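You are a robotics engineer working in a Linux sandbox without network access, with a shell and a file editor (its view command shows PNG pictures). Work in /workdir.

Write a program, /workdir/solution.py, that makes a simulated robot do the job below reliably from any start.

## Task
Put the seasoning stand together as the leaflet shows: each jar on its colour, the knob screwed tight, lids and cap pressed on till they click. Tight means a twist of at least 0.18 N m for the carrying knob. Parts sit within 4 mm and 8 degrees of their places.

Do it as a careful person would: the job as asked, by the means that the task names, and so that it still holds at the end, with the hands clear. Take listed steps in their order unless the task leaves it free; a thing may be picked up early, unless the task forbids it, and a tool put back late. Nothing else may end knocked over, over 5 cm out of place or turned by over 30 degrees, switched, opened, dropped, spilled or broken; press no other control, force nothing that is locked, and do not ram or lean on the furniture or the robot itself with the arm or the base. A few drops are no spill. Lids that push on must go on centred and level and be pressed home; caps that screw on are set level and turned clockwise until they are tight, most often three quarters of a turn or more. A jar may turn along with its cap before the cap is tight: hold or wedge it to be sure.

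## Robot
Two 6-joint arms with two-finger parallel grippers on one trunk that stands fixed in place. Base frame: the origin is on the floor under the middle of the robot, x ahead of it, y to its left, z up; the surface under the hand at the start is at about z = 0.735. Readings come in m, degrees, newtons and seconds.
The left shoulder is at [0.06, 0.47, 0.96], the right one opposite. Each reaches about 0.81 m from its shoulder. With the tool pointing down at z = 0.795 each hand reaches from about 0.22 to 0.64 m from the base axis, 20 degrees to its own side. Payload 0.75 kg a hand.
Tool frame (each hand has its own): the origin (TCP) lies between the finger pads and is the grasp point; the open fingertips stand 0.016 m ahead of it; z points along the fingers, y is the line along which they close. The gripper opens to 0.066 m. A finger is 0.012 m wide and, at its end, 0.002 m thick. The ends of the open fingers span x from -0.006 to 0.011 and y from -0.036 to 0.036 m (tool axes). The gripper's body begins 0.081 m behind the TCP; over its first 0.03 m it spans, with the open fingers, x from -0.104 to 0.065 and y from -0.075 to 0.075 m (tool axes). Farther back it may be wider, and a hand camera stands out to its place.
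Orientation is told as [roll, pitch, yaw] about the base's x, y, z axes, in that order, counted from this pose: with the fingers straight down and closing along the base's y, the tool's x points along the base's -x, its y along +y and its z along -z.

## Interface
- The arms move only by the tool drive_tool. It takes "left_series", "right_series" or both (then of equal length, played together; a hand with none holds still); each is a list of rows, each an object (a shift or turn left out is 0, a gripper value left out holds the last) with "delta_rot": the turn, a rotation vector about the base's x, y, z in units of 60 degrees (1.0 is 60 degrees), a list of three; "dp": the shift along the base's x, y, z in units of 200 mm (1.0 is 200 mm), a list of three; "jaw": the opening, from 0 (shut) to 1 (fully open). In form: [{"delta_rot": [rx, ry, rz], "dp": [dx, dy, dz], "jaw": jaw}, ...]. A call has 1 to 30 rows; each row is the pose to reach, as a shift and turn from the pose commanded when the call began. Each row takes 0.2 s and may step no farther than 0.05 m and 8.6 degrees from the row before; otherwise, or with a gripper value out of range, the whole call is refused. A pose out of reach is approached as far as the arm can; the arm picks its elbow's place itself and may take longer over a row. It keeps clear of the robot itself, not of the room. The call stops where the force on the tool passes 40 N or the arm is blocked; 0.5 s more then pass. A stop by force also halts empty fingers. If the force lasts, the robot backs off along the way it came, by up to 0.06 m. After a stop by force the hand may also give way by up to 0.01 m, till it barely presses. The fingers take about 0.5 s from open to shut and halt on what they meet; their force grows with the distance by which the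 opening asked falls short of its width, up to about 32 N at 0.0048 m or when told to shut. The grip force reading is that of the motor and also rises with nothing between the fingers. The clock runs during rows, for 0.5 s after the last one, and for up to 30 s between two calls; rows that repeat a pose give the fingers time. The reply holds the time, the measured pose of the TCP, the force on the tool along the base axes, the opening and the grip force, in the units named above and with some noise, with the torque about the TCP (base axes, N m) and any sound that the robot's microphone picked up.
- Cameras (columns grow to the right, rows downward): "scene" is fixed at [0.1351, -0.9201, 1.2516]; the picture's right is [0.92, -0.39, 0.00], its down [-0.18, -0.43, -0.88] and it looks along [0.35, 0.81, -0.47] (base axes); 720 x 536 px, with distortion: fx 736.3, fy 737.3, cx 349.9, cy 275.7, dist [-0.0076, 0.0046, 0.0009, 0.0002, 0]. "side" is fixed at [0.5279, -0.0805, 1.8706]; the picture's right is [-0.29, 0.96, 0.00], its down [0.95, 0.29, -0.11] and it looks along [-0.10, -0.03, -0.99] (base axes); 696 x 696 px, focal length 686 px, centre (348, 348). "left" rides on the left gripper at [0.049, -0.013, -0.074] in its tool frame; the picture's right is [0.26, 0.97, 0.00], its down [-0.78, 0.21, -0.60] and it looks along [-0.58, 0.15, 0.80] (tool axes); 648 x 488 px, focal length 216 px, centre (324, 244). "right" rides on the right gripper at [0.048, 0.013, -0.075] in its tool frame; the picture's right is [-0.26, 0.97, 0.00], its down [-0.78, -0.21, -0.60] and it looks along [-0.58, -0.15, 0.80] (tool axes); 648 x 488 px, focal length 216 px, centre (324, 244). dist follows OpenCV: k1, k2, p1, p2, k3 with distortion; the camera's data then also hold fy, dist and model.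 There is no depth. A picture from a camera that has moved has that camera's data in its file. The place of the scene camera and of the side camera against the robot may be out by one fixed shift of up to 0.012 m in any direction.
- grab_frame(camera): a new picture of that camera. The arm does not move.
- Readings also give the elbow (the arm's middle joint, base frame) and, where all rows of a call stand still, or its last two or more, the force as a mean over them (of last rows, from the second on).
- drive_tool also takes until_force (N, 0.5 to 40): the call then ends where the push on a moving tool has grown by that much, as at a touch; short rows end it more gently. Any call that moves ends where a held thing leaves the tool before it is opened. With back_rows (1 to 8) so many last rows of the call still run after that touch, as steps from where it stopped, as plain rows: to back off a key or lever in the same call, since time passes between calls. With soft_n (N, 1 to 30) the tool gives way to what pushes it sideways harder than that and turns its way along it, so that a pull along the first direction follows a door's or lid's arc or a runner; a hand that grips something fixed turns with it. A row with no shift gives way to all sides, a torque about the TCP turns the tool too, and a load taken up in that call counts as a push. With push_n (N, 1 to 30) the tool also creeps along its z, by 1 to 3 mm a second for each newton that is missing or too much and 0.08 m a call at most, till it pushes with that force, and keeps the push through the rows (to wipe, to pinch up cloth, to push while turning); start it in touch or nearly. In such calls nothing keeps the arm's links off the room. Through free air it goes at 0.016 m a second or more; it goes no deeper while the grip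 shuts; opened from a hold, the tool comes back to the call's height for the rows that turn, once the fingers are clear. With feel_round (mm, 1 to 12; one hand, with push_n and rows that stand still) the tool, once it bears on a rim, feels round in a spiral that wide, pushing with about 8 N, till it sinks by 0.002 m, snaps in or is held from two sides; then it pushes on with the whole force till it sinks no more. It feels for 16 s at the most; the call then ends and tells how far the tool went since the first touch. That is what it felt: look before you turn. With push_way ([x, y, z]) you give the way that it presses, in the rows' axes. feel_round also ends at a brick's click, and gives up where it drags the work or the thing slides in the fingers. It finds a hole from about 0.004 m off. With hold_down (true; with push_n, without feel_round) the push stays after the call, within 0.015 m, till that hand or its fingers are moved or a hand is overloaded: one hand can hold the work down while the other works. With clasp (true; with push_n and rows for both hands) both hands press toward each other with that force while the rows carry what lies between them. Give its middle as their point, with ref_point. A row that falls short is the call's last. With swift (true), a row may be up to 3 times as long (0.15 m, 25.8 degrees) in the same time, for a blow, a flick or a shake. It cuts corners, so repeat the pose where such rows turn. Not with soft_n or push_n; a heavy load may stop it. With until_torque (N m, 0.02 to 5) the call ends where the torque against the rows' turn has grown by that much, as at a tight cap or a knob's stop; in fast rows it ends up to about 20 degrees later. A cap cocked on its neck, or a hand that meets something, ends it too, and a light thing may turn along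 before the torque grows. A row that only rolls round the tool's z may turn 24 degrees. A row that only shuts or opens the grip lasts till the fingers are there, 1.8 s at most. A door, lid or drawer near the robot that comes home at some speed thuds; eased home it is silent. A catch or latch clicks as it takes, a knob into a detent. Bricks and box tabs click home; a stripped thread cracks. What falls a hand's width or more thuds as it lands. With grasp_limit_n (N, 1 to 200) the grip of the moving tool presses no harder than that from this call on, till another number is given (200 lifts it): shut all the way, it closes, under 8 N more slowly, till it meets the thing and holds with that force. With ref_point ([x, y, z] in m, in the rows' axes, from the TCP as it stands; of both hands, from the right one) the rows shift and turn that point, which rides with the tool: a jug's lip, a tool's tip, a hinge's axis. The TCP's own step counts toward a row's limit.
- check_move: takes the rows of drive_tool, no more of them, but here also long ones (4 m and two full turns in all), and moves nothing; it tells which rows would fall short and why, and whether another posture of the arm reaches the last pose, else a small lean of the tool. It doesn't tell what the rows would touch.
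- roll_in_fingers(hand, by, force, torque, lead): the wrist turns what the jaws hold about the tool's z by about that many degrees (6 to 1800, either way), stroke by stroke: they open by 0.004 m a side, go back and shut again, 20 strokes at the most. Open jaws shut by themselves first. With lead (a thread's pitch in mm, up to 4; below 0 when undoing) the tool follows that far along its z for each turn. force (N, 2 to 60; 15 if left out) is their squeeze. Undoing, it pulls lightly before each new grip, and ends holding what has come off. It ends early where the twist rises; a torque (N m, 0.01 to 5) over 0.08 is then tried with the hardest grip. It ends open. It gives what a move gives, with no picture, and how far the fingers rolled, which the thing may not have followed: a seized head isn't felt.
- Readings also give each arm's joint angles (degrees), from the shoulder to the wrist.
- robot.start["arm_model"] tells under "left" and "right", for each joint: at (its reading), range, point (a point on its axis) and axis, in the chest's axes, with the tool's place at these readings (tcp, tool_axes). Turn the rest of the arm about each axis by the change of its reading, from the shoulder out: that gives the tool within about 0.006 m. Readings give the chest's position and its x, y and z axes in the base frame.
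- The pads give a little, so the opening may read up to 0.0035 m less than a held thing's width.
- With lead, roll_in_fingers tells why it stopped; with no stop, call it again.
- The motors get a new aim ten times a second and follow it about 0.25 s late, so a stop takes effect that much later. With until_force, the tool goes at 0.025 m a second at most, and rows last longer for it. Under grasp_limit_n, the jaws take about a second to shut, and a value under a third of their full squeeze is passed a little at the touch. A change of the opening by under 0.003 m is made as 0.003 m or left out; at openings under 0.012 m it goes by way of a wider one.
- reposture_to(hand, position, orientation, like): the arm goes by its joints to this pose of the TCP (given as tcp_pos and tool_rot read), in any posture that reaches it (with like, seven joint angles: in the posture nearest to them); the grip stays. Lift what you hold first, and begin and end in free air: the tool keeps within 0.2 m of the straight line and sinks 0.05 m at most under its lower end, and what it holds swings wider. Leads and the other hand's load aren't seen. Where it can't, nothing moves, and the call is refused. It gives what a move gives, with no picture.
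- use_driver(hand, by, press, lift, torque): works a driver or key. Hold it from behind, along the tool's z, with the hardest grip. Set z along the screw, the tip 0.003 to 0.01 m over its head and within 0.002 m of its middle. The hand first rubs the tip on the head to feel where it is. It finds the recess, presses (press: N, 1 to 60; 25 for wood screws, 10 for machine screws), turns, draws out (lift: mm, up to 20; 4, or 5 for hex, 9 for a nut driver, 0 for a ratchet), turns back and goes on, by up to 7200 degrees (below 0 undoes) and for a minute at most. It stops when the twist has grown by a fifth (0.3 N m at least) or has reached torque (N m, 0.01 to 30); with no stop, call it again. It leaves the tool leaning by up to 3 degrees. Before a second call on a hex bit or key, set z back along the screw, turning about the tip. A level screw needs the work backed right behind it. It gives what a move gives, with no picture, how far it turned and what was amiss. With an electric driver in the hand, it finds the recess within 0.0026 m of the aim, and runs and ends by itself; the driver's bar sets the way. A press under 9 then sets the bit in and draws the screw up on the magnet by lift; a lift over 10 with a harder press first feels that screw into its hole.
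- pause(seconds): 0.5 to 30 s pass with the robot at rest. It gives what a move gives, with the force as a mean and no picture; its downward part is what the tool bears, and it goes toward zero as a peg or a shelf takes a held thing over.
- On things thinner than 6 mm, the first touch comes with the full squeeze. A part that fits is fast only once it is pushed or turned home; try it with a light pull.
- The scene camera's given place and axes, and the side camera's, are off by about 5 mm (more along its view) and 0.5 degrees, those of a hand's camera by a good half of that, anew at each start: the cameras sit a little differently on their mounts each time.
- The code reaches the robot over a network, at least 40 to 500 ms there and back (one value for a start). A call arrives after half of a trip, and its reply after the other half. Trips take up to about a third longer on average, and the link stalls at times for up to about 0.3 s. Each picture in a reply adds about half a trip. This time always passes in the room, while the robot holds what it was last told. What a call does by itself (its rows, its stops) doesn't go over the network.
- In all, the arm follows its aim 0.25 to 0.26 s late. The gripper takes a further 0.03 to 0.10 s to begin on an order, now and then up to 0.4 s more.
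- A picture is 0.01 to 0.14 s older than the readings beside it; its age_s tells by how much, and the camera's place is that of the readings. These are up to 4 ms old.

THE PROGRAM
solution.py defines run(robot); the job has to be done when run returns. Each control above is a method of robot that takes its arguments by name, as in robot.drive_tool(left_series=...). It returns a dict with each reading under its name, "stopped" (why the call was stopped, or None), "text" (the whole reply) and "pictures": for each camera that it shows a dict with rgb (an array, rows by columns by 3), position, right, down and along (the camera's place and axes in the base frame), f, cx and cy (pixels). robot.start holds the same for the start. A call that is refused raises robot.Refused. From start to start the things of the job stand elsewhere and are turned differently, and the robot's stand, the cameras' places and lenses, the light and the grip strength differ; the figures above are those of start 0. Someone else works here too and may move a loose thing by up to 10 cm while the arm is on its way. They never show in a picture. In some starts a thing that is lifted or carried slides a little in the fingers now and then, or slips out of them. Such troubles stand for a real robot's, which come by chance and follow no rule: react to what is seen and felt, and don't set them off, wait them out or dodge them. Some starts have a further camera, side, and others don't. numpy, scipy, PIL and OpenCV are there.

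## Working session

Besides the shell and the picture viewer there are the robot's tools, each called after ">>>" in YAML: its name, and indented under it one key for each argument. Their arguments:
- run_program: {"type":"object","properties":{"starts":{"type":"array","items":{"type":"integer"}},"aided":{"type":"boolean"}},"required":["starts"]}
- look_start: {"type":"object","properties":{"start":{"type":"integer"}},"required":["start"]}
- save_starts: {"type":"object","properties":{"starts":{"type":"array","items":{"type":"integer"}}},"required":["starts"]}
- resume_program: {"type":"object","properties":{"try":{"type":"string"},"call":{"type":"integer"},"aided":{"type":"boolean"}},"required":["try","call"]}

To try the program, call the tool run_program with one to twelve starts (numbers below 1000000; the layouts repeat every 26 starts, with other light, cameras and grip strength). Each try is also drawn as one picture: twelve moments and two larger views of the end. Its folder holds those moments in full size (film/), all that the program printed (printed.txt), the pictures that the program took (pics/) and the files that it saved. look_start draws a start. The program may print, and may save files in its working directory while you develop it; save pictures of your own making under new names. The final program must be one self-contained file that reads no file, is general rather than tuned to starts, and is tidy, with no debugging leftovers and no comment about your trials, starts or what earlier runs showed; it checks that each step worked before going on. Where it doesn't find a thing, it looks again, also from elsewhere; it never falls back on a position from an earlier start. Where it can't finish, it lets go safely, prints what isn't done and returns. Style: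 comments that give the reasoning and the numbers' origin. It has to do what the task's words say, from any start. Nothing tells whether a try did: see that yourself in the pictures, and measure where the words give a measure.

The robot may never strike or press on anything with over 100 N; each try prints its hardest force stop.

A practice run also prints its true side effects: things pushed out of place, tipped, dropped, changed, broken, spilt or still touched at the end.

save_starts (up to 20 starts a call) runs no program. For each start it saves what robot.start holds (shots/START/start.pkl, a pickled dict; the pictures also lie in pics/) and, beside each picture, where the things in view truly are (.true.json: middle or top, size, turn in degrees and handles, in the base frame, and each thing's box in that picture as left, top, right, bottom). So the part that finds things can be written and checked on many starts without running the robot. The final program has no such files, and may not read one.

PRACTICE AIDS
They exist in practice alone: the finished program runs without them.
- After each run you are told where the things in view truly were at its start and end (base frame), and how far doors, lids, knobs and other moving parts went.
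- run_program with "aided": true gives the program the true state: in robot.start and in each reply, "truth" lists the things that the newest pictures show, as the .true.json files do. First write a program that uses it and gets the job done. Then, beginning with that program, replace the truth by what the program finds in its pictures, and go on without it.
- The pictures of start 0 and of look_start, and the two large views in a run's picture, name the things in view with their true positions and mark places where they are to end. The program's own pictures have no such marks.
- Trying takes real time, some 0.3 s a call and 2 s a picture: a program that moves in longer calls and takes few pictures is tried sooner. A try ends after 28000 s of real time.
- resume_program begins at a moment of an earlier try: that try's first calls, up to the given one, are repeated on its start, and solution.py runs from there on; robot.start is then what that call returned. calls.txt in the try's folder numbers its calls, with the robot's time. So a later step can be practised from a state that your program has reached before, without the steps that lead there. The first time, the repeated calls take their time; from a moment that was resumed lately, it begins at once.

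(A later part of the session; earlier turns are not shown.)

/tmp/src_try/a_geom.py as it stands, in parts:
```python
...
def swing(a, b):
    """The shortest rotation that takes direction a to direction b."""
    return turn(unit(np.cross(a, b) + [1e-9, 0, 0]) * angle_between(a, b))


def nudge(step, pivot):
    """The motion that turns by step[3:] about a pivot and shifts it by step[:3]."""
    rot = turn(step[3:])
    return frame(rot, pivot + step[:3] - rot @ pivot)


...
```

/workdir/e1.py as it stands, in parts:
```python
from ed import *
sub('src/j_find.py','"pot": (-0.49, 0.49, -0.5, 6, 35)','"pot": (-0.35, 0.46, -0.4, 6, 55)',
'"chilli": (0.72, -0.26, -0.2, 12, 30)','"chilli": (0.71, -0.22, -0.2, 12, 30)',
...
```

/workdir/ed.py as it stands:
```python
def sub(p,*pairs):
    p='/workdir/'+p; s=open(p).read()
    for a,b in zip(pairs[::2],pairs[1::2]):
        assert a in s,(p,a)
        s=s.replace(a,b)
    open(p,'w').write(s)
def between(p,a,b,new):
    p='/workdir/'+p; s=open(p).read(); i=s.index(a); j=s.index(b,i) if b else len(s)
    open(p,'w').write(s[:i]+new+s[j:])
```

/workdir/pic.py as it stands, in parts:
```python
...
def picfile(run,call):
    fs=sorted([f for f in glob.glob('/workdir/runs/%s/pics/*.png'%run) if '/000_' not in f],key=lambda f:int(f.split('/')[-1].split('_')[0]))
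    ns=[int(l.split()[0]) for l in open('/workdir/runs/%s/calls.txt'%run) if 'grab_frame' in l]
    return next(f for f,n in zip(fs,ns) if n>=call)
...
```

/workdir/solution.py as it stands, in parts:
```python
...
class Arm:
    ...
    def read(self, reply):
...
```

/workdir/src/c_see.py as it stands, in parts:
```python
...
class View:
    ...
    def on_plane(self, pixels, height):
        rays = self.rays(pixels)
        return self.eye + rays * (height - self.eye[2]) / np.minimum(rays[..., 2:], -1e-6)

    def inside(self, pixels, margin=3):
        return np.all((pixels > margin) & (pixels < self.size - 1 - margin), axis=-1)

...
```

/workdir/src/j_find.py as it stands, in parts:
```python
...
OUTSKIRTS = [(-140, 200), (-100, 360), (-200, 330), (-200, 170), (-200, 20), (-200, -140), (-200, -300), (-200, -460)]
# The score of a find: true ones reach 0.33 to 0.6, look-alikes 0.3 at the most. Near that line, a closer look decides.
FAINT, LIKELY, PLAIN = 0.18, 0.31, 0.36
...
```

View /workdir/runs/027_start241/film.png

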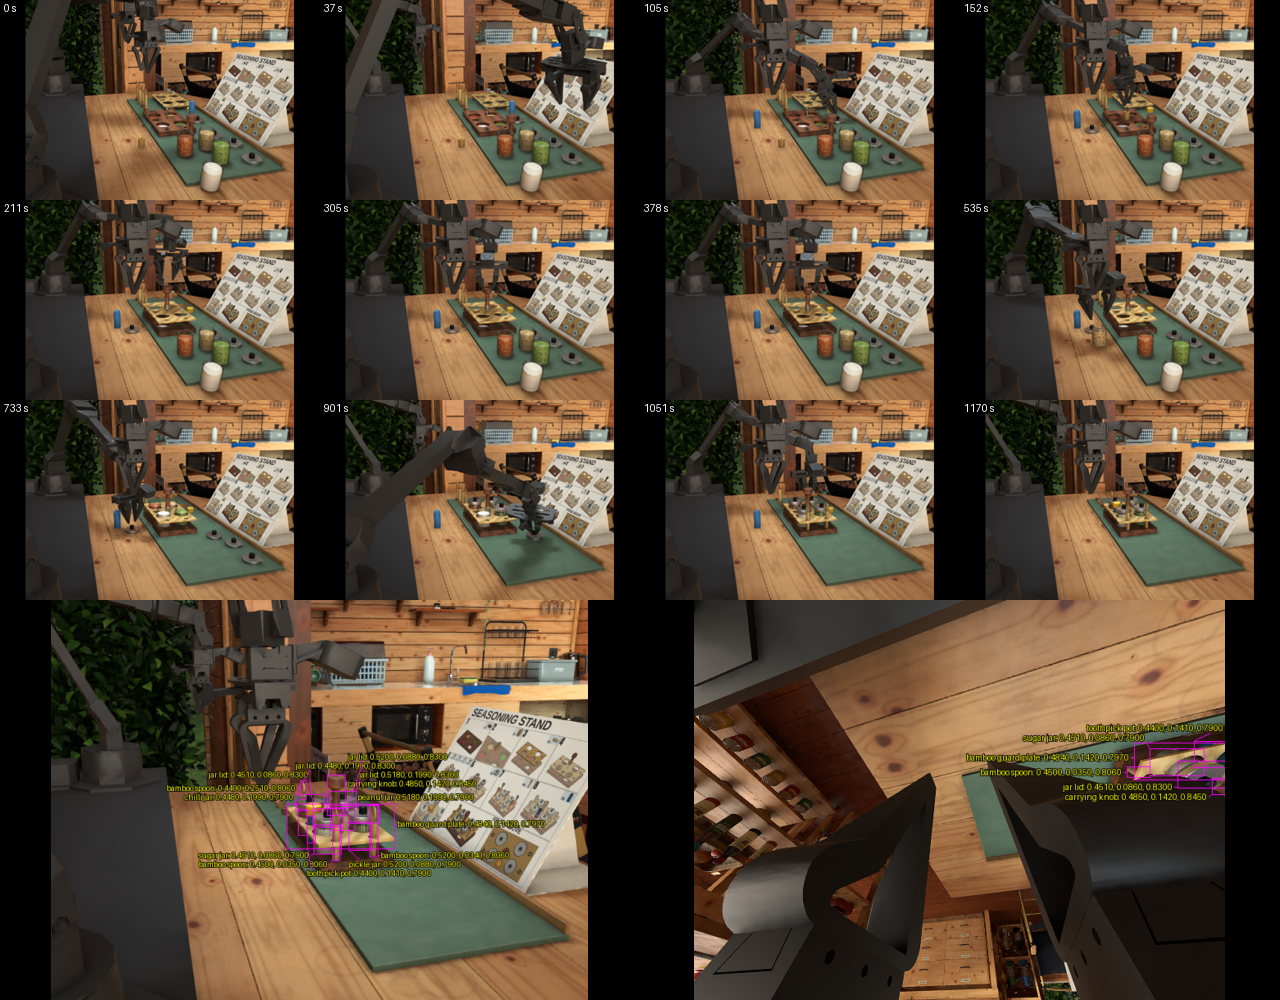

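```bash
cd /workdir; python - <<'E'
from ed import *
sub('src/j_find.py','''# The score of a find: true ones reach 0.33 to 0.6, look-alikes 0.3 at the most. Near that line, a closer look decides.''',
'''# A find's score is the share of its outline that lies on edges, times how well its colour suits. That comes to about
# a half for the part itself, and to under a third for a look-alike. Near that line, a closer look decides.''')
E
cat src/[a-y]_*.py > solution.py; python -m py_compile solution.py; wc -l solution.py; awk 'length>130' solution.py
python - <<'E'
import ast,re,collections
s=open('/workdir/solution.py').read(); t=ast.parse(s)
words=collections.Counter(re.findall(r'[A-Za-z_]\w*',s))
names=[n.name for n in ast.walk(t) if isinstance(n,(ast.FunctionDef,ast.ClassDef))]
names+=[x.id for n in t.body if isinstance(n,ast.Assign) for tg in n.targets for x in ast.walk(tg) if isinstance(x,ast.Name)]
names+=[a.asname or a.name for n in t.body if isinstance(n,(ast.Import,ast.ImportFrom)) for a in n.names]
print('used once:',[n for n in names if words[n]<2])
print('defined twice:',[n for n,c in collections.Counter(n.name for n in t.body if isinstance(n,(ast.FunctionDef,ast.ClassDef))).items() if c>1])
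E
grep -nE "open\(|pickle\.|truth|imwrite|print\(|import " solution.py; grep -niE "#.*\b(start [0-9]|trial|tries|earlier run|runs?\b)" solution.py; cp solution.py final_028.py; cp -r src src_bak9; md5sum solution.py
```

```text
2276 solution.py
used once: ['swing', 'on_plane']
defined twice: []
7:import itertools
8:from collections import namedtuple
9:from contextlib import contextmanager
10:from functools import cached_property, lru_cache
12:import cv2
13:import numpy as np
14:from scipy import ndimage
15:from scipy.spatial import ConvexHull
16:from scipy.spatial.transform import Rotation
2049:            print(f"Setback: {trouble}")
2168:        print(f"Setback: {trouble}")
2262:            print(f"Setback: {trouble}")
2273:        print(f"Giving up: {trouble}")
2276:    print(f"Not done: {'; '.join(left)}" if left else "The stand is put together.")
6599a0a8ab969ed119e4c4a7fb75bb3d  solution.py
```

```bash
cd /workdir; python - <<'E'
from ed import *
between('src/a_geom.py','def swing(','def nudge(','')
between('src/c_see.py','    def on_plane(','    def inside(','')
E
cat src/[a-y]_*.py > solution.py; python -m py_compile solution.py; wc -l solution.py; grep -nE "swing\(|on_plane" solution.py
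python - <<'E'
# every global name that the code loads must exist
import dis,builtins,types
g={}; code=compile(open('/workdir/solution.py').read(),'solution.py','exec'); exec(code,g)
def walk(c):
    for i in dis.get_instructions(c):
        if i.opname=='LOAD_GLOBAL' and i.argval not in g and not hasattr(builtins,i.argval): print('missing',i.argval,c.co_name)
    for k in c.co_consts:
        if isinstance(k,types.CodeType): walk(k)
walk(code); print('names ok', callable(g['run']))
E
cp solution.py final_028.py; md5sum solution.py
```

```text
2267 solution.py
names ok True
8c21093f167c46ae9acabfb3b2401f5a  solution.py
```

>>> run_program:
  starts: [248,249,250,251,252,253,254,255,256,257,258,259]
  aided: false

```text
start 248: the program ran to its end; ended at 1450 s after 1004 calls; force stops 0; side effects: none; picture: runs/028_start248/film.png
truly, at the start (base frame, m): bamboo spacer middle [0.44, -0.178, 0.76], turned -90.0 degrees; bamboo guard plate middle [0.595, 0.279, 0.763], turned -90.0 degrees; chilli jar middle [0.324, -0.208, 0.76], turned 83.0 degrees; sugar jar middle [0.407, -0.364, 0.78], turned -133.0 degrees; peanut jar middle [0.493, -0.26, 0.78], turned -174.0 degrees; pickle jar middle [0.553, -0.343, 0.78], turned 47.0 degrees; bamboo spoon middle [0.445, 0.369, 0.796], turned -90.0 degrees; bamboo spoon middle [0.445, 0.309, 0.796], turned -90.0 degrees; bamboo spoon middle [0.445, 0.249, 0.796], turned -90.0 degrees; bamboo spoon middle [0.445, 0.189, 0.796], turned -90.0 degrees; toothpick pot middle [0.703, 0.18, 0.77], turned 143.0 degrees; carrying knob middle [0.534, -0.169, 0.76], turned -24.0 degrees; jar lid middle [0.603, -0.092, 0.757], turned 161.0 degrees; jar lid middle [0.625, -0.171, 0.757], turned -90.0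 degrees; jar lid middle [0.625, -0.261, 0.757], turned -90.0 degrees; jar lid middle [0.519, -0.435, 0.755], turned -155.0 degrees
truly, at the end (base frame, m): bamboo spacer middle [0.474, -0.015, 0.78], turned -86.0 degrees; bamboo guard plate middle [0.474, -0.015, 0.797], turned -87.0 degrees; chilli jar middle [0.435, 0.039, 0.79], turned 12.0 degrees; sugar jar middle [0.441, -0.074, 0.79], turned -103.0 degrees; peanut jar middle [0.504, 0.044, 0.79], turned -163.0 degrees; pickle jar middle [0.511, -0.068, 0.79], turned 121.0 degrees; bamboo spoon middle [0.431, 0.091, 0.806], turned -87.0 degrees; bamboo spoon middle [0.501, 0.096, 0.806], turned -87.0 degrees; bamboo spoon middle [0.446, -0.124, 0.806], turned -86.0 degrees; bamboo spoon middle [0.514, -0.121, 0.806], turned -86.0 degrees; toothpick pot middle [0.429, -0.019, 0.79], turned -14.0 degrees; carrying knob middle [0.474, -0.015, 0.845], turned 153.0 degrees; jar lid middle [0.504, 0.044, 0.83], turned -145.0 degrees; jar lid middle [0.441, -0.074, 0.83], turned -78.0 degrees; jar lid middle [0.435, 0.039, 0.83], turned -55.0 degrees; jar lid middle [0.511, -0.068, 0.83], turned -63.0 degrees
Setback: the peanut jar isn't seen where it was
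Setback: the peanut jar slipped out of the fingers
The stand is put together.

start 249: the program ran to its end; ended at 1524 s after 1089 calls; force stops 0; side effects: none; picture: runs/028_start249/film.png
truly, at the start (base frame, m): bamboo spacer middle [0.403, -0.17, 0.76], turned -30.0 degrees; bamboo guard plate middle [0.595, 0.279, 0.763], turned -90.0 degrees; chilli jar middle [0.327, -0.271, 0.76], turned 89.0 degrees; sugar jar middle [0.333, -0.368, 0.76], turned -95.0 degrees; peanut jar middle [0.539, -0.26, 0.78], turned -6.0 degrees; pickle jar middle [0.528, -0.351, 0.78], turned -90.0 degrees; bamboo spoon middle [0.445, 0.369, 0.796], turned -90.0 degrees; bamboo spoon middle [0.445, 0.309, 0.796], turned -90.0 degrees; bamboo spoon middle [0.445, 0.249, 0.796], turned -90.0 degrees; bamboo spoon middle [0.445, 0.189, 0.796], turned -90.0 degrees; toothpick pot middle [0.64, 0.102, 0.78], turned 130.0 degrees; carrying knob middle [0.53, -0.183, 0.76], turned -23.0 degrees; jar lid middle [0.625, -0.081, 0.757], turned -90.0 degrees; jar lid middle [0.642, -0.175, 0.757], turned -9.0 degrees; jar lid middle [0.625, -0.261, 0.757], turned -90.0 degrees; jar lid middle [0.625, -0.351, 0.757], turned -90.0 degrees
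truly, at the end (base frame, m): bamboo spacer middle [0.475, 0.003, 0.78], turned -22.0 degrees; bamboo guard plate middle [0.475, 0.002, 0.797], turned -90.0 degrees; chilli jar middle [0.439, 0.057, 0.79], turned -92.0 degrees; sugar jar middle [0.44, -0.055, 0.79], turned -12.0 degrees; peanut jar middle [0.509, 0.06, 0.79], turned -3.0 degrees; pickle jar middle [0.51, -0.053, 0.79], turned -37.0 degrees; bamboo spoon middle [0.443, -0.106, 0.806], turned -94.0 degrees; bamboo spoon middle [0.438, 0.11, 0.806], turned -89.0 degrees; bamboo spoon middle [0.508, 0.111, 0.807], turned -90.0 degrees; bamboo spoon middle [0.511, -0.106, 0.806], turned -89.0 degrees; toothpick pot middle [0.43, 0.001, 0.79], turned 136.0 degrees; carrying knob middle [0.475, 0.002, 0.845], turned -126.0 degrees; jar lid middle [0.509, 0.06, 0.83], turned 21.0 degrees; jar lid middle [0.44, -0.055, 0.83], turned 11.0 degrees; jar lid middle [0.439, 0.057, 0.83], turned -57.0 degrees; jar lid middle [0.51, -0.053, 0.83], turned -62.0 degrees
The stand is put together.

start 250: the program ran to its end; ended at 1430 s after 963 calls; force stops 0; side effects: none; picture: runs/028_start250/film.png
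truly, at the start (base frame, m): bamboo spacer middle [0.457, -0.219, 0.76], turned 66.0 degrees; bamboo guard plate middle [0.595, 0.229, 0.763], turned -90.0 degrees; chilli jar middle [0.365, -0.333, 0.77], turned -147.0 degrees; sugar jar middle [0.425, -0.544, 0.76], turned -174.0 degrees; peanut jar middle [0.521, -0.352, 0.78], turned 163.0 degrees; pickle jar middle [0.53, -0.438, 0.78], turned -101.0 degrees; bamboo spoon middle [0.445, 0.319, 0.796], turned -90.0 degrees; bamboo spoon middle [0.445, 0.259, 0.796], turned -90.0 degrees; bamboo spoon middle [0.445, 0.199, 0.796], turned -90.0 degrees; bamboo spoon middle [0.445, 0.139, 0.796], turned -90.0 degrees; toothpick pot middle [0.624, 0.061, 0.78], turned 79.0 degrees; carrying knob middle [0.535, -0.237, 0.76], turned 56.0 degrees; jar lid middle [0.602, -0.101, 0.757], turned -169.0 degrees; jar lid middle [0.626, -0.209, 0.757], turned -1.0 degrees; jar lid middle [0.611, -0.319, 0.757], turned -128.0 degrees; jar lid middle [0.639, -0.484, 0.756], turned 134.0 degrees
truly, at the end (base frame, m): bamboo spacer middle [0.483, -0.055, 0.78], turned 62.0 degrees; bamboo guard plate middle [0.483, -0.055, 0.797], turned -89.0 degrees; chilli jar middle [0.445, -0.001, 0.79], turned -109.0 degrees; sugar jar middle [0.449, -0.114, 0.79], turned 14.0 degrees; peanut jar middle [0.516, 0.002, 0.79], turned -157.0 degrees; pickle jar middle [0.518, -0.112, 0.79], turned -31.0 degrees; bamboo spoon middle [0.444, 0.051, 0.806], turned -88.0 degrees; bamboo spoon middle [0.514, 0.054, 0.806], turned -89.0 degrees; bamboo spoon middle [0.449, -0.165, 0.806], turned -88.0 degrees; bamboo spoon middle [0.52, -0.163, 0.806], turned -88.0 degrees; toothpick pot middle [0.435, -0.058, 0.79], turned 13.0 degrees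; carrying knob middle [0.482, -0.055, 0.845], turned 166.0 degrees; jar lid middle [0.516, 0.002, 0.83], turned 3.0 degrees; jar lid middle [0.449, -0.114, 0.83], turned 15.0 degrees; jar lid middle [0.518, -0.112, 0.83], turned -108.0 degrees; jar lid middle [0.445, -0.001, 0.83], turned -142.0 degrees
The stand is put together.

start 251: the program ran to its end; ended at 1521 s after 945 calls; force stops 0; side effects: none; picture: runs/028_start251/film.png
truly, at the start (base frame, m): bamboo spacer middle [0.369, -0.24, 0.75], turned 7.0 degrees; bamboo guard plate middle [0.595, 0.229, 0.763], turned -90.0 degrees; chilli jar middle [0.332, -0.325, 0.76], turned -93.0 degrees; sugar jar middle [0.437, -0.503, 0.774], turned 132.0 degrees; peanut jar middle [0.539, -0.314, 0.78], turned 107.0 degrees; pickle jar middle [0.543, -0.452, 0.78], turned -86.0 degrees; bamboo spoon middle [0.445, 0.319, 0.796], turned -90.0 degrees; bamboo spoon middle [0.445, 0.259, 0.796], turned -90.0 degrees; bamboo spoon middle [0.445, 0.199, 0.796], turned -90.0 degrees; bamboo spoon middle [0.445, 0.139, 0.796], turned -90.0 degrees; toothpick pot middle [0.601, 0.024, 0.78], turned 20.0 degrees; carrying knob middle [0.559, -0.235, 0.76], turned -13.0 degrees; jar lid middle [0.634, -0.13, 0.757], turned 13.0 degrees; jar lid middle [0.62, -0.214, 0.757], turned 167.0 degrees; jar lid middle [0.625, -0.311, 0.757], turned -90.0 degrees; jar lid middle [0.645, -0.469, 0.757], turned -104.0 degrees
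truly, at the end (base frame, m): bamboo spacer middle [0.474, -0.059, 0.78], turned 24.0 degrees; bamboo guard plate middle [0.474, -0.059, 0.797], turned -91.0 degrees; chilli jar middle [0.439, -0.004, 0.79], turned 120.0 degrees; sugar jar middle [0.439, -0.115, 0.79], turned -169.0 degrees; peanut jar middle [0.51, -0.004, 0.79], turned 149.0 degrees; pickle jar middle [0.508, -0.117, 0.79], turned -30.0 degrees; bamboo spoon middle [0.44, 0.049, 0.806], turned -91.0 degrees; bamboo spoon middle [0.51, 0.049, 0.806], turned -92.0 degrees; bamboo spoon middle [0.438, -0.168, 0.806], turned -91.0 degrees; bamboo spoon middle [0.507, -0.169, 0.806], turned -91.0 degrees; toothpick pot middle [0.43, -0.058, 0.79], turned -60.0 degrees; carrying knob middle [0.475, -0.06, 0.845], turned -48.0 degrees; jar lid middle [0.439, -0.115, 0.83], turned 18.0 degrees; jar lid middle [0.439, -0.004, 0.83], turned 176.0 degrees; jar lid middle [0.508, -0.117, 0.83], turned -62.0 degrees; jar lid middle [0.51, -0.004, 0.83], turned -37.0 degrees
Setback: the lid 1 isn't seen where it was
The stand is put together.

start 252: the program ran to its end; ended at 1114 s after 797 calls; force stops 0; side effects: none; picture: runs/028_start252/film.png
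truly, at the start (base frame, m): bamboo spacer middle [0.367, -0.24, 0.75], turned -180.0 degrees; bamboo guard plate middle [0.595, 0.179, 0.763], turned -90.0 degrees; chilli jar middle [0.37, -0.42, 0.77], turned 168.0 degrees; sugar jar middle [0.461, -0.503, 0.78], turned -4.0 degrees; peanut jar middle [0.538, -0.383, 0.78], turned 106.0 degrees; pickle jar middle [0.528, -0.451, 0.78], turned -90.0 degrees; bamboo spoon middle [0.445, 0.269, 0.796], turned -90.0 degrees; bamboo spoon middle [0.445, 0.209, 0.796], turned -90.0 degrees; bamboo spoon middle [0.445, 0.149, 0.796], turned -90.0 degrees; bamboo spoon middle [0.445, 0.089, 0.796], turned -90.0 degrees; toothpick pot middle [0.615, -0.021, 0.78], turned -143.0 degrees; carrying knob middle [0.522, -0.29, 0.76], turned 139.0 degrees; jar lid middle [0.649, -0.153, 0.757], turned -138.0 degrees; jar lid middle [0.598, -0.285, 0.757], turned -88.0 degrees; jar lid middle [0.642, -0.402, 0.757], turned -37.0 degrees; jar lid middle [0.558, -0.532, 0.756], turned 96.0 degrees
truly, at the end (base frame, m): bamboo spacer middle [0.478, -0.103, 0.78], turned -163.0 degrees; bamboo guard plate middle [0.478, -0.103, 0.797], turned -91.0 degrees; chilli jar middle [0.443, -0.048, 0.79], turned 126.0 degrees; sugar jar middle [0.442, -0.159, 0.79], turned 39.0 degrees; peanut jar middle [0.513, -0.048, 0.79], turned 132.0 degrees; pickle jar middle [0.51, -0.159, 0.79], turned -11.0 degrees; bamboo spoon middle [0.514, 0.004, 0.806], turned -94.0 degrees; bamboo spoon middle [0.444, 0.006, 0.806], turned -90.0 degrees; bamboo spoon middle [0.44, -0.211, 0.806], turned -90.0 degrees; bamboo spoon middle [0.51, -0.212, 0.806], turned -90.0 degrees; toothpick pot middle [0.432, -0.104, 0.79], turned -78.0 degrees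; carrying knob middle [0.477, -0.103, 0.845], turned 117.0 degrees; jar lid middle [0.442, -0.159, 0.83], turned -131.0 degrees; jar lid middle [0.51, -0.159, 0.83], turned -69.0 degrees; jar lid middle [0.443, -0.048, 0.83], turned 8.0 degrees; jar lid middle [0.513, -0.048, 0.83], turned -172.0 degrees
Setback: the cap isn't seen where it was
The stand is put together.

start 253: the program ran to its end; ended at 1344 s after 809 calls; force stops 0; side effects: none; picture: runs/028_start253/film.png
truly, at the start (base frame, m): bamboo spacer middle [0.352, -0.267, 0.75], turned 10.0 degrees; bamboo guard plate middle [0.595, 0.179, 0.763], turned -90.0 degrees; chilli jar middle [0.356, -0.382, 0.77], turned -25.0 degrees; sugar jar middle [0.427, -0.509, 0.78], turned -116.0 degrees; peanut jar middle [0.518, -0.361, 0.78], turned -87.0 degrees; pickle jar middle [0.508, -0.449, 0.78], turned -26.0 degrees; bamboo spoon middle [0.445, 0.269, 0.796], turned -90.0 degrees; bamboo spoon middle [0.445, 0.209, 0.796], turned -90.0 degrees; bamboo spoon middle [0.445, 0.149, 0.796], turned -90.0 degrees; bamboo spoon middle [0.445, 0.089, 0.796], turned -90.0 degrees; toothpick pot middle [0.626, 0.012, 0.78], turned -179.0 degrees; carrying knob middle [0.52, -0.275, 0.76], turned -155.0 degrees; jar lid middle [0.625, -0.181, 0.757], turned -90.0 degrees; jar lid middle [0.624, -0.281, 0.757], turned 125.0 degrees; jar lid middle [0.613, -0.414, 0.757], turned -14.0 degrees; jar lid middle [0.609, -0.508, 0.757], turned 38.0 degrees
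truly, at the end (base frame, m): bamboo spacer middle [0.478, -0.108, 0.78], turned 16.0 degrees; bamboo guard plate middle [0.478, -0.108, 0.797], turned -89.0 degrees; chilli jar middle [0.44, -0.052, 0.79], turned -52.0 degrees; sugar jar middle [0.442, -0.165, 0.79], turned -79.0 degrees; peanut jar middle [0.51, -0.052, 0.79], turned -51.0 degrees; pickle jar middle [0.514, -0.162, 0.79], turned 54.0 degrees; bamboo spoon middle [0.509, 0.001, 0.806], turned -90.0 degrees; bamboo spoon middle [0.438, 0.0, 0.806], turned -88.0 degrees; bamboo spoon middle [0.445, -0.217, 0.806], turned -88.0 degrees; bamboo spoon middle [0.514, -0.214, 0.806], turned -88.0 degrees; toothpick pot middle [0.432, -0.109, 0.79], turned 121.0 degrees; carrying knob middle [0.477, -0.108, 0.845], turned 130.0 degrees; jar lid middle [0.442, -0.165, 0.83], turned -82.0 degrees; jar lid middle [0.44, -0.052, 0.83], turned 157.0 degrees; jar lid middle [0.514, -0.162, 0.83], turned 20.0 degrees; jar lid middle [0.51, -0.052, 0.83], turned 85.0 degrees
The stand is put together.

start 254: the program ran to its end; ended at 1386 s after 911 calls; force stops 0; side effects: none; picture: runs/028_start254/film.png
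truly, at the start (base frame, m): bamboo spacer middle [0.363, -0.24, 0.75], turned -101.0 degrees; bamboo guard plate middle [0.595, 0.229, 0.763], turned -90.0 degrees; chilli jar middle [0.413, -0.311, 0.78], turned 106.0 degrees; sugar jar middle [0.434, -0.43, 0.78], turned 146.0 degrees; peanut jar middle [0.528, -0.311, 0.78], turned -90.0 degrees; pickle jar middle [0.528, -0.401, 0.78], turned -90.0 degrees; bamboo spoon middle [0.445, 0.319, 0.796], turned -90.0 degrees; bamboo spoon middle [0.445, 0.259, 0.796], turned -90.0 degrees; bamboo spoon middle [0.445, 0.199, 0.796], turned -90.0 degrees; bamboo spoon middle [0.445, 0.139, 0.796], turned -90.0 degrees; toothpick pot middle [0.596, 0.048, 0.78], turned -100.0 degrees; carrying knob middle [0.51, -0.231, 0.79], turned -90.0 degrees; jar lid middle [0.625, -0.131, 0.757], turned -90.0 degrees; jar lid middle [0.625, -0.221, 0.757], turned -90.0 degrees; jar lid middle [0.617, -0.328, 0.757], turned -165.0 degrees; jar lid middle [0.618, -0.446, 0.757], turned 128.0 degrees
truly, at the end (base frame, m): bamboo spacer middle [0.477, -0.057, 0.78], turned -89.0 degrees; bamboo guard plate middle [0.477, -0.057, 0.797], turned -94.0 degrees; chilli jar middle [0.444, -0.001, 0.79], turned 75.0 degrees; sugar jar middle [0.437, -0.11, 0.79], turned -170.0 degrees; peanut jar middle [0.514, -0.002, 0.79], turned -56.0 degrees; pickle jar middle [0.507, -0.114, 0.79], turned -20.0 degrees; bamboo spoon middle [0.516, 0.049, 0.806], turned -93.0 degrees; bamboo spoon middle [0.446, 0.054, 0.807], turned -93.0 degrees; bamboo spoon middle [0.435, -0.164, 0.806], turned -92.0 degrees; bamboo spoon middle [0.506, -0.166, 0.806], turned -93.0 degrees; toothpick pot middle [0.431, -0.055, 0.79], turned -175.0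 degrees; carrying knob middle [0.476, -0.057, 0.845], turned -81.0 degrees; jar lid middle [0.437, -0.11, 0.83], turned -88.0 degrees; jar lid middle [0.444, -0.001, 0.83], turned -63.0 degrees; jar lid middle [0.507, -0.114, 0.83], turned -145.0 degrees; jar lid middle [0.514, -0.002, 0.83], turned -157.0 degrees
The stand is put together.

start 255: the program ran to its end; ended at 1461 s after 920 calls; force stops 0; side effects: none; picture: runs/028_start255/film.png
truly, at the start (base frame, m): bamboo spacer middle [0.5, -0.377, 0.76], turned 155.0 degrees; bamboo guard plate middle [0.595, 0.229, 0.763], turned -90.0 degrees; chilli jar middle [0.454, -0.296, 0.78], turned -2.0 degrees; sugar jar middle [0.418, -0.532, 0.76], turned 178.0 degrees; peanut jar middle [0.365, -0.233, 0.77], turned 42.0 degrees; pickle jar middle [0.514, -0.452, 0.78], turned -73.0 degrees; bamboo spoon middle [0.445, 0.319, 0.796], turned -90.0 degrees; bamboo spoon middle [0.445, 0.259, 0.796], turned -90.0 degrees; bamboo spoon middle [0.445, 0.199, 0.796], turned -90.0 degrees; bamboo spoon middle [0.445, 0.139, 0.796], turned -90.0 degrees; toothpick pot middle [0.637, 0.042, 0.78], turned 113.0 degrees; carrying knob middle [0.51, -0.231, 0.79], turned -90.0 degrees; jar lid middle [0.616, -0.117, 0.757], turned -117.0 degrees; jar lid middle [0.649, -0.225, 0.757], turned -97.0 degrees; jar lid middle [0.611, -0.331, 0.757], turned 6.0 degrees; jar lid middle [0.635, -0.475, 0.757], turned -96.0 degrees
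truly, at the end (base frame, m): bamboo spacer middle [0.468, -0.066, 0.78], turned -131.0 degrees; bamboo guard plate middle [0.468, -0.066, 0.797], turned -91.0 degrees; chilli jar middle [0.434, -0.01, 0.79], turned -40.0 degrees; sugar jar middle [0.432, -0.123, 0.79], turned 173.0 degrees; peanut jar middle [0.503, -0.011, 0.79], turned 87.0 degrees; pickle jar middle [0.503, -0.122, 0.79], turned 2.0 degrees; bamboo spoon middle [0.433, 0.042, 0.807], turned -90.0 degrees; bamboo spoon middle [0.503, 0.042, 0.806], turned -91.0 degrees; bamboo spoon middle [0.433, -0.174, 0.806], turned -90.0 degrees; bamboo spoon middle [0.503, -0.174, 0.806], turned -90.0 degrees; toothpick pot middle [0.422, -0.066, 0.79], turned 21.0 degrees; carrying knob middle [0.468, -0.066, 0.845], turned -96.0 degrees; jar lid middle [0.432, -0.123, 0.83], turned -119.0 degrees; jar lid middle [0.434, -0.01, 0.83], turned -83.0 degrees; jar lid middle [0.503, -0.122, 0.83], turned 32.0 degrees; jar lid middle [0.503, -0.011, 0.83], turned -52.0 degrees
Setback: the plate slipped out of the fingers
The stand is put together.

start 256: the program ran to its end; ended at 1355 s after 897 calls; force stops 0; side effects: none; picture: runs/028_start256/film.png
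truly, at the start (base frame, m): bamboo spacer middle [0.43, -0.249, 0.76], turned 141.0 degrees; bamboo guard plate middle [0.595, 0.229, 0.763], turned -90.0 degrees; chilli jar middle [0.355, -0.296, 0.77], turned -106.0 degrees; sugar jar middle [0.409, -0.414, 0.78], turned 135.0 degrees; peanut jar middle [0.528, -0.311, 0.78], turned -90.0 degrees; pickle jar middle [0.528, -0.401, 0.78], turned -90.0 degrees; bamboo spoon middle [0.445, 0.319, 0.796], turned -90.0 degrees; bamboo spoon middle [0.445, 0.259, 0.796], turned -90.0 degrees; bamboo spoon middle [0.445, 0.199, 0.796], turned -90.0 degrees; bamboo spoon middle [0.445, 0.139, 0.796], turned -90.0 degrees; toothpick pot middle [0.653, 0.022, 0.78], turned 95.0 degrees; carrying knob middle [0.553, -0.244, 0.76], turned -5.0 degrees; jar lid middle [0.625, -0.131, 0.757], turned -90.0 degrees; jar lid middle [0.649, -0.238, 0.757], turned -7.0 degrees; jar lid middle [0.611, -0.369, 0.757], turned -84.0 degrees; jar lid middle [0.609, -0.446, 0.757], turned 89.0 degrees
truly, at the end (base frame, m): bamboo spacer middle [0.475, -0.056, 0.78], turned 149.0 degrees; bamboo guard plate middle [0.475, -0.057, 0.797], turned -95.0 degrees; chilli jar middle [0.444, 0.001, 0.79], turned 163.0 degrees; sugar jar middle [0.437, -0.109, 0.79], turned 164.0 degrees; peanut jar middle [0.515, -0.004, 0.79], turned -73.0 degrees; pickle jar middle [0.506, -0.117, 0.79], turned -37.0 degrees; bamboo spoon middle [0.518, 0.049, 0.806], turned -93.0 degrees; bamboo spoon middle [0.447, 0.054, 0.806], turned -94.0 degrees; bamboo spoon middle [0.432, -0.163, 0.806], turned -95.0 degrees; bamboo spoon middle [0.503, -0.167, 0.806], turned -95.0 degrees; toothpick pot middle [0.43, -0.053, 0.79], turned -23.0 degrees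; carrying knob middle [0.475, -0.057, 0.845], turned 95.0 degrees; jar lid middle [0.437, -0.109, 0.83], turned -80.0 degrees; jar lid middle [0.444, 0.001, 0.83], turned 14.0 degrees; jar lid middle [0.506, -0.117, 0.83], turned -43.0 degrees; jar lid middle [0.515, -0.004, 0.83], turned 164.0 degrees
The stand is put together.

start 257: the program ran to its end; ended at 1483 s after 994 calls; force stops 0; side effects: none; picture: runs/028_start257/film.png
truly, at the start (base frame, m): bamboo spacer middle [0.381, -0.24, 0.75], turned -145.0 degrees; bamboo guard plate middle [0.595, 0.229, 0.763], turned -90.0 degrees; chilli jar middle [0.368, -0.35, 0.77], turned -129.0 degrees; sugar jar middle [0.431, -0.542, 0.76], turned 3.0 degrees; peanut jar middle [0.454, -0.25, 0.78], turned 174.0 degrees; pickle jar middle [0.528, -0.401, 0.78], turned -90.0 degrees; bamboo spoon middle [0.445, 0.319, 0.796], turned -90.0 degrees; bamboo spoon middle [0.445, 0.259, 0.796], turned -90.0 degrees; bamboo spoon middle [0.445, 0.199, 0.796], turned -90.0 degrees; bamboo spoon middle [0.445, 0.139, 0.796], turned -90.0 degrees; toothpick pot middle [0.655, 0.006, 0.78], turned 36.0 degrees; carrying knob middle [0.559, -0.232, 0.76], turned 110.0 degrees; jar lid middle [0.607, -0.122, 0.757], turned 160.0 degrees; jar lid middle [0.625, -0.221, 0.757], turned -90.0 degrees; jar lid middle [0.574, -0.328, 0.757], turned 174.0 degrees; jar lid middle [0.636, -0.441, 0.757], turned -135.0 degrees
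truly, at the end (base frame, m): bamboo spacer middle [0.477, -0.057, 0.78], turned -109.0 degrees; bamboo guard plate middle [0.477, -0.057, 0.797], turned -89.0 degrees; chilli jar middle [0.442, -0.002, 0.79], turned 141.0 degrees; sugar jar middle [0.441, -0.114, 0.79], turned 61.0 degrees; peanut jar middle [0.51, 0.0, 0.79], turned -156.0 degrees; pickle jar middle [0.511, -0.113, 0.79], turned -20.0 degrees; bamboo spoon middle [0.441, 0.05, 0.806], turned -90.0 degrees; bamboo spoon middle [0.51, 0.052, 0.806], turned -91.0 degrees; bamboo spoon middle [0.443, -0.165, 0.806], turned -90.0 degrees; bamboo spoon middle [0.512, -0.165, 0.806], turned -89.0 degrees; toothpick pot middle [0.431, -0.058, 0.79], turned -54.0 degrees; carrying knob middle [0.476, -0.057, 0.845], turned -112.0 degrees; jar lid middle [0.441, -0.114, 0.83], turned 161.0 degrees; jar lid middle [0.442, -0.002, 0.83], turned -77.0 degrees; jar lid middle [0.511, -0.113, 0.83], turned -140.0 degrees; jar lid middle [0.51, 0.0, 0.83], turned -57.0 degrees
The stand is put together.

start 258: the program ran to its end; ended at 1639 s after 1026 calls; force stops 0; side effects: none; picture: runs/028_start258/film.png
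truly, at the start (base frame, m): bamboo spacer middle [0.343, -0.22, 0.75], turned -2.0 degrees; bamboo guard plate middle [0.595, 0.229, 0.763], turned -90.0 degrees; chilli jar middle [0.365, -0.287, 0.774], turned -1.0 degrees; sugar jar middle [0.455, -0.46, 0.78], turned -11.0 degrees; peanut jar middle [0.545, -0.312, 0.78], turned -152.0 degrees; pickle jar middle [0.533, -0.391, 0.78], turned -11.0 degrees; bamboo spoon middle [0.445, 0.319, 0.796], turned -90.0 degrees; bamboo spoon middle [0.445, 0.259, 0.796], turned -90.0 degrees; bamboo spoon middle [0.445, 0.199, 0.796], turned -90.0 degrees; bamboo spoon middle [0.445, 0.139, 0.796], turned -90.0 degrees; toothpick pot middle [0.606, 0.04, 0.78], turned 13.0 degrees; carrying knob middle [0.51, -0.231, 0.79], turned -90.0 degrees; jar lid middle [0.645, -0.118, 0.757], turned 146.0 degrees; jar lid middle [0.625, -0.221, 0.757], turned -90.0 degrees; jar lid middle [0.641, -0.326, 0.757], turned 82.0 degrees; jar lid middle [0.619, -0.469, 0.757], turned 36.0 degrees
truly, at the end (base frame, m): bamboo spacer middle [0.481, -0.065, 0.78], turned -48.0 degrees; bamboo guard plate middle [0.48, -0.066, 0.797], turned -96.0 degrees; chilli jar middle [0.451, -0.007, 0.79], turned -130.0 degrees; sugar jar middle [0.441, -0.118, 0.79], turned 31.0 degrees; peanut jar middle [0.522, -0.013, 0.79], turned -144.0 degrees; pickle jar middle [0.509, -0.126, 0.79], turned 63.0 degrees; bamboo spoon middle [0.528, 0.038, 0.806], turned -97.0 degrees; bamboo spoon middle [0.457, 0.046, 0.806], turned -97.0 degrees; bamboo spoon middle [0.435, -0.17, 0.806], turned -96.0 degrees; bamboo spoon middle [0.504, -0.177, 0.806], turned -96.0 degrees; toothpick pot middle [0.436, -0.061, 0.79], turned -66.0 degrees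; carrying knob middle [0.481, -0.065, 0.845], turned -85.0 degrees; jar lid middle [0.441, -0.118, 0.83], turned 159.0 degrees; jar lid middle [0.451, -0.007, 0.83], turned -65.0 degrees; jar lid middle [0.509, -0.126, 0.83], turned 86.0 degrees; jar lid middle [0.522, -0.013, 0.83], turned 105.0 degrees
Setback: the spacer has been moved
Setback: the peanut jar isn't seen where it was
Setback: the base isn't seen where it was
Setback: the chilli jar isn't seen where it was
The stand is put together.

start 259: the program ran to its end; ended at 1269 s after 935 calls; force stops 0; side effects: none; picture: runs/028_start259/film.png
truly, at the start (base frame, m): bamboo spacer middle [0.4, -0.23, 0.76], turned 133.0 degrees; bamboo guard plate middle [0.595, 0.229, 0.763], turned -90.0 degrees; chilli jar middle [0.36, -0.296, 0.77], turned -151.0 degrees; sugar jar middle [0.437, -0.463, 0.78], turned -3.0 degrees; peanut jar middle [0.528, -0.311, 0.78], turned -90.0 degrees; pickle jar middle [0.511, -0.445, 0.78], turned 94.0 degrees; bamboo spoon middle [0.445, 0.319, 0.796], turned -90.0 degrees; bamboo spoon middle [0.445, 0.259, 0.796], turned -90.0 degrees; bamboo spoon middle [0.445, 0.199, 0.796], turned -90.0 degrees; bamboo spoon middle [0.445, 0.139, 0.796], turned -90.0 degrees; toothpick pot middle [0.657, 0.052, 0.78], turned -47.0 degrees; carrying knob middle [0.51, -0.231, 0.79], turned -90.0 degrees; jar lid middle [0.625, -0.131, 0.757], turned -90.0 degrees; jar lid middle [0.631, -0.211, 0.757], turned -121.0 degrees; jar lid middle [0.625, -0.311, 0.757], turned -90.0 degrees; jar lid middle [0.602, -0.418, 0.757], turned -106.0 degrees
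truly, at the end (base frame, m): bamboo spacer middle [0.468, -0.058, 0.78], turned 128.0 degrees; bamboo guard plate middle [0.469, -0.058, 0.797], turned -96.0 degrees; chilli jar middle [0.44, 0.002, 0.79], turned -110.0 degrees; sugar jar middle [0.429, -0.111, 0.79], turned 37.0 degrees; peanut jar middle [0.51, -0.007, 0.79], turned -54.0 degrees; pickle jar middle [0.498, -0.118, 0.79], turned 169.0 degrees; bamboo spoon middle [0.515, 0.046, 0.806], turned -96.0 degrees; bamboo spoon middle [0.446, 0.054, 0.806], turned -96.0 degrees; bamboo spoon middle [0.423, -0.162, 0.806], turned -95.0 degrees; bamboo spoon middle [0.494, -0.169, 0.806], turned -96.0 degrees; toothpick pot middle [0.423, -0.053, 0.79], turned -152.0 degrees; carrying knob middle [0.469, -0.058, 0.845], turned -86.0 degrees; jar lid middle [0.429, -0.111, 0.83], turned -76.0 degrees; jar lid middle [0.44, 0.002, 0.83], turned -102.0 degrees; jar lid middle [0.498, -0.118, 0.83], turned -71.0 degrees; jar lid middle [0.51, -0.007, 0.83], turned -31.0 degrees
The stand is put together.
```

```bash
cd /workdir; md5sum solution.py; ls runs/028_start258 runs/028_start258/film; cat runs/028_start258/printed.txt; sed -n '1,6p' runs/028_start258/calls.txt | cut -c1-260; grep -ciE "click|snap" runs/028_start258/calls.txt; grep -iE "torque" runs/028_start258/calls.txt | tail -4 | cut -c1-300; ls runs/028_start258/pics | tail -6; cat pl.py
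```

```text
8c21093f167c46ae9acabfb3b2401f5a  solution.py
runs/028_start258:
calls.txt
film
film.png
pics
printed.txt
solution.py

runs/028_start258/film:
00_0s.png
01_36s.png
02_111s.png
03_197s.png
04_278s.png
05_389s.png
06_546s.png
07_771s.png
08_1058s.png
09_1239s.png
10_1447s.png
11_1639s.png
Setback: the spacer has been moved
Setback: the peanut jar isn't seen where it was
Setback: the base isn't seen where it was
Setback: the chilli jar isn't seen where it was
The stand is put together.
1 5.1 s drive_tool
2 7.4 s drive_tool
3 7.6 s grab_frame
4 11.9 s drive_tool
5 12.1 s grab_frame
6 14.5 s drive_tool
0
992_left.json
992_left.png
994_left.json
994_left.png
997_left.json
997_left.png
"list pictures of a run: call, camera, camera position; python pl.py RUN lo hi [cols] [scale] makes a montage"
import sys,glob,json,cv2,numpy as np,os
d='/workdir/runs/'+sys.argv[1]
fs=sorted((f for f in glob.glob(d+'/pics/*.json') if 'true' not in f),key=lambda f:int(os.path.basename(f).split('_')[0]))
T={int(l.split()[0]):l.split()[1] for l in open(d+'/calls.txt')}
sel=eval(sys.argv[2])
fs=[f for f in fs if (lambda n:(sel[0]<=n<=sel[1]) if isinstance(sel,tuple) else n in sel)(int(os.path.basename(f).split('_')[0]))]
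if len(sys.argv)==3:
    for f in fs:
        j=json.load(open(f)); n=int(os.path.basename(f).split('_')[0]); print(os.path.basename(f)[:-5],T.get(n),(np.array(j['position'])*1000).round(),np.round(j['along'],2))
else:
    n=int(sys.argv[3]); ims=[]
    for f in fs:
        im=cv2.imread(f[:-5]+'.png')
        if len(sys.argv)>4:
            x0,y0,x1,y1=eval(sys.argv[4]); im=cv2.resize(im[y0:y1,x0:x1],None,fx=2,fy=2,interpolation=cv2.INTER_CUBIC)
        cv2.putText(im,os.path.basename(f)[:-5],(5,22),0,0.8,(255,255,255),2); ims.append(im)
    ims+=[0*ims[0]]*(-len(ims)%n)
    M=np.vstack([np.hstack(ims[i:i+n]) for i in range(0,len(ims),n)]); k=min(1,1800/M.shape[1],1800/M.shape[0])
    cv2.imwrite('/workdir/v/a.png',cv2.resize(M,None,fx=k,fy=k,interpolation=cv2.INTER_AREA))
```

View /workdir/runs/028_start258/film.png

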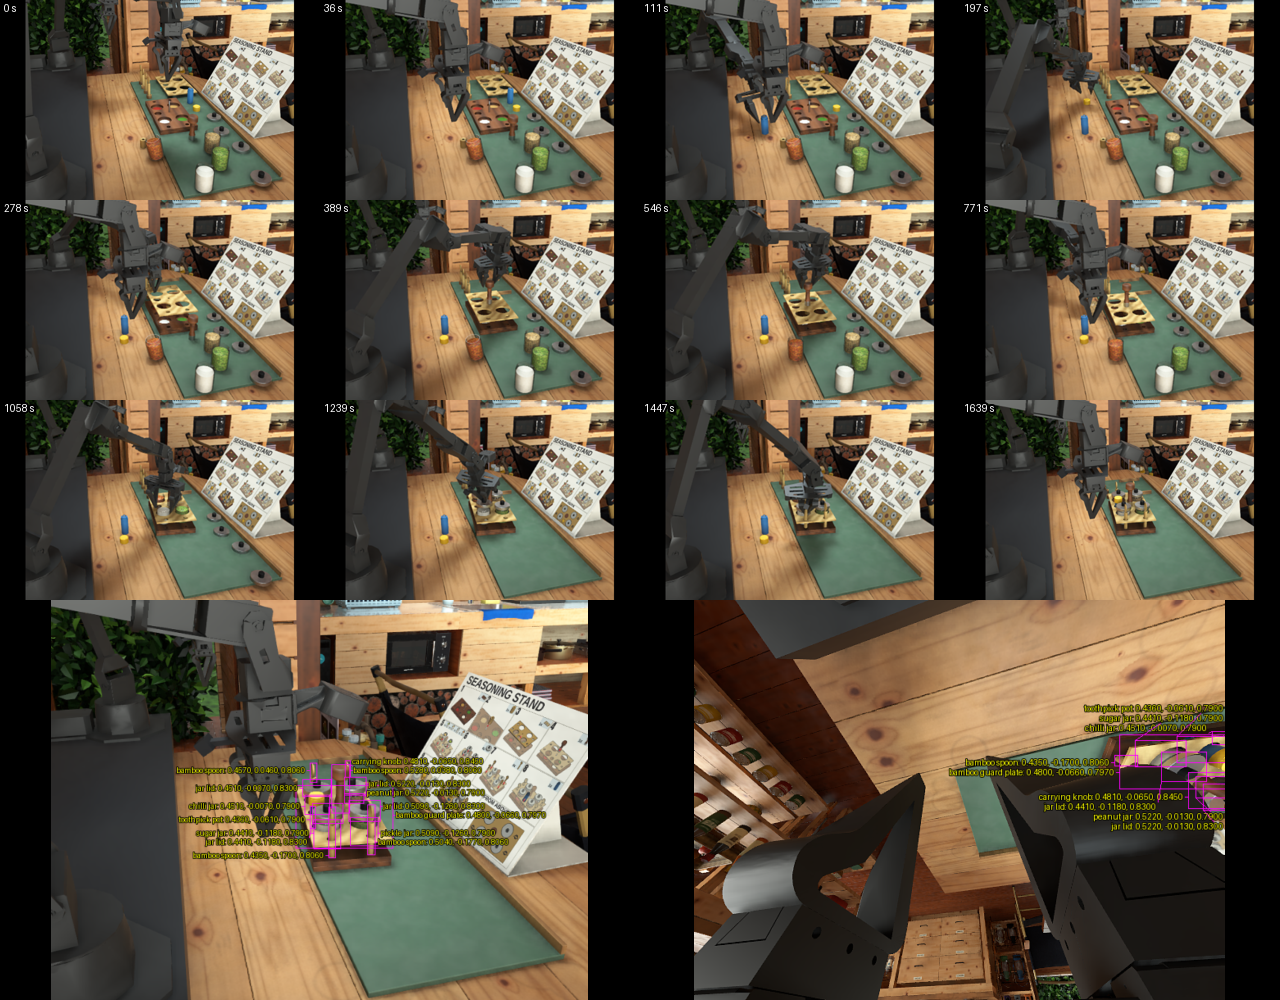

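```bash
cd /workdir; cat > fin.py <<'E'
"close-ups of the end: the scene camera's last frame round the pot, and the hand camera's last picture"
import sys,glob,json,cv2,numpy as np,os
tiles=[]
for d in sorted(glob.glob('/workdir/runs/%s_start*'%sys.argv[1])):
    f=sorted(glob.glob(d+'/film/*.png'))[-1]; im=cv2.imread(f)
    last=sorted((f for f in glob.glob(d+'/pics/*.png')),key=lambda f:int(os.path.basename(f).split('_')[0]))[-1]; h=cv2.imread(last)
    g=cv2.GaussianBlur(im,(0,0),2).astype(float)+5; y=(np.minimum(g[...,1],g[...,2])-g[...,0])*(g[...,1]>0.82*g[...,2])*(g[...,1]<1.02*g[...,2]); y[:150]=y[400:]=y[:,:200]=y[:,440:]=0
    cy,cx=np.unravel_index(y.argmax(),y.shape)
    a=cv2.resize(im[cy-55:cy+95,cx-40:cx+110],(300,300),interpolation=cv2.INTER_CUBIC); b=cv2.resize(h[0:340,150:490],(300,300),interpolation=cv2.INTER_AREA)
    cv2.putText(a,d[-3:],(5,22),0,0.8,(255,255,255),2); tiles.append(np.hstack([a,b]))
tiles+=[0*tiles[0]]*(-len(tiles)%3)
cv2.imwrite('/workdir/v/fin.png',np.vstack([np.hstack(tiles[i:i+3]) for i in range(0,len(tiles),3)]))
E
python fin.py 028; python pl.py 028_start258 "(300,560)" | awk '{print $1,$2,$3,$4,$5,$6}' | awk 'NR%1==0' | sed -n '1,140p' | paste - - - | column -t | cut -c1-170
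```

```text
bash: column: command not found
```

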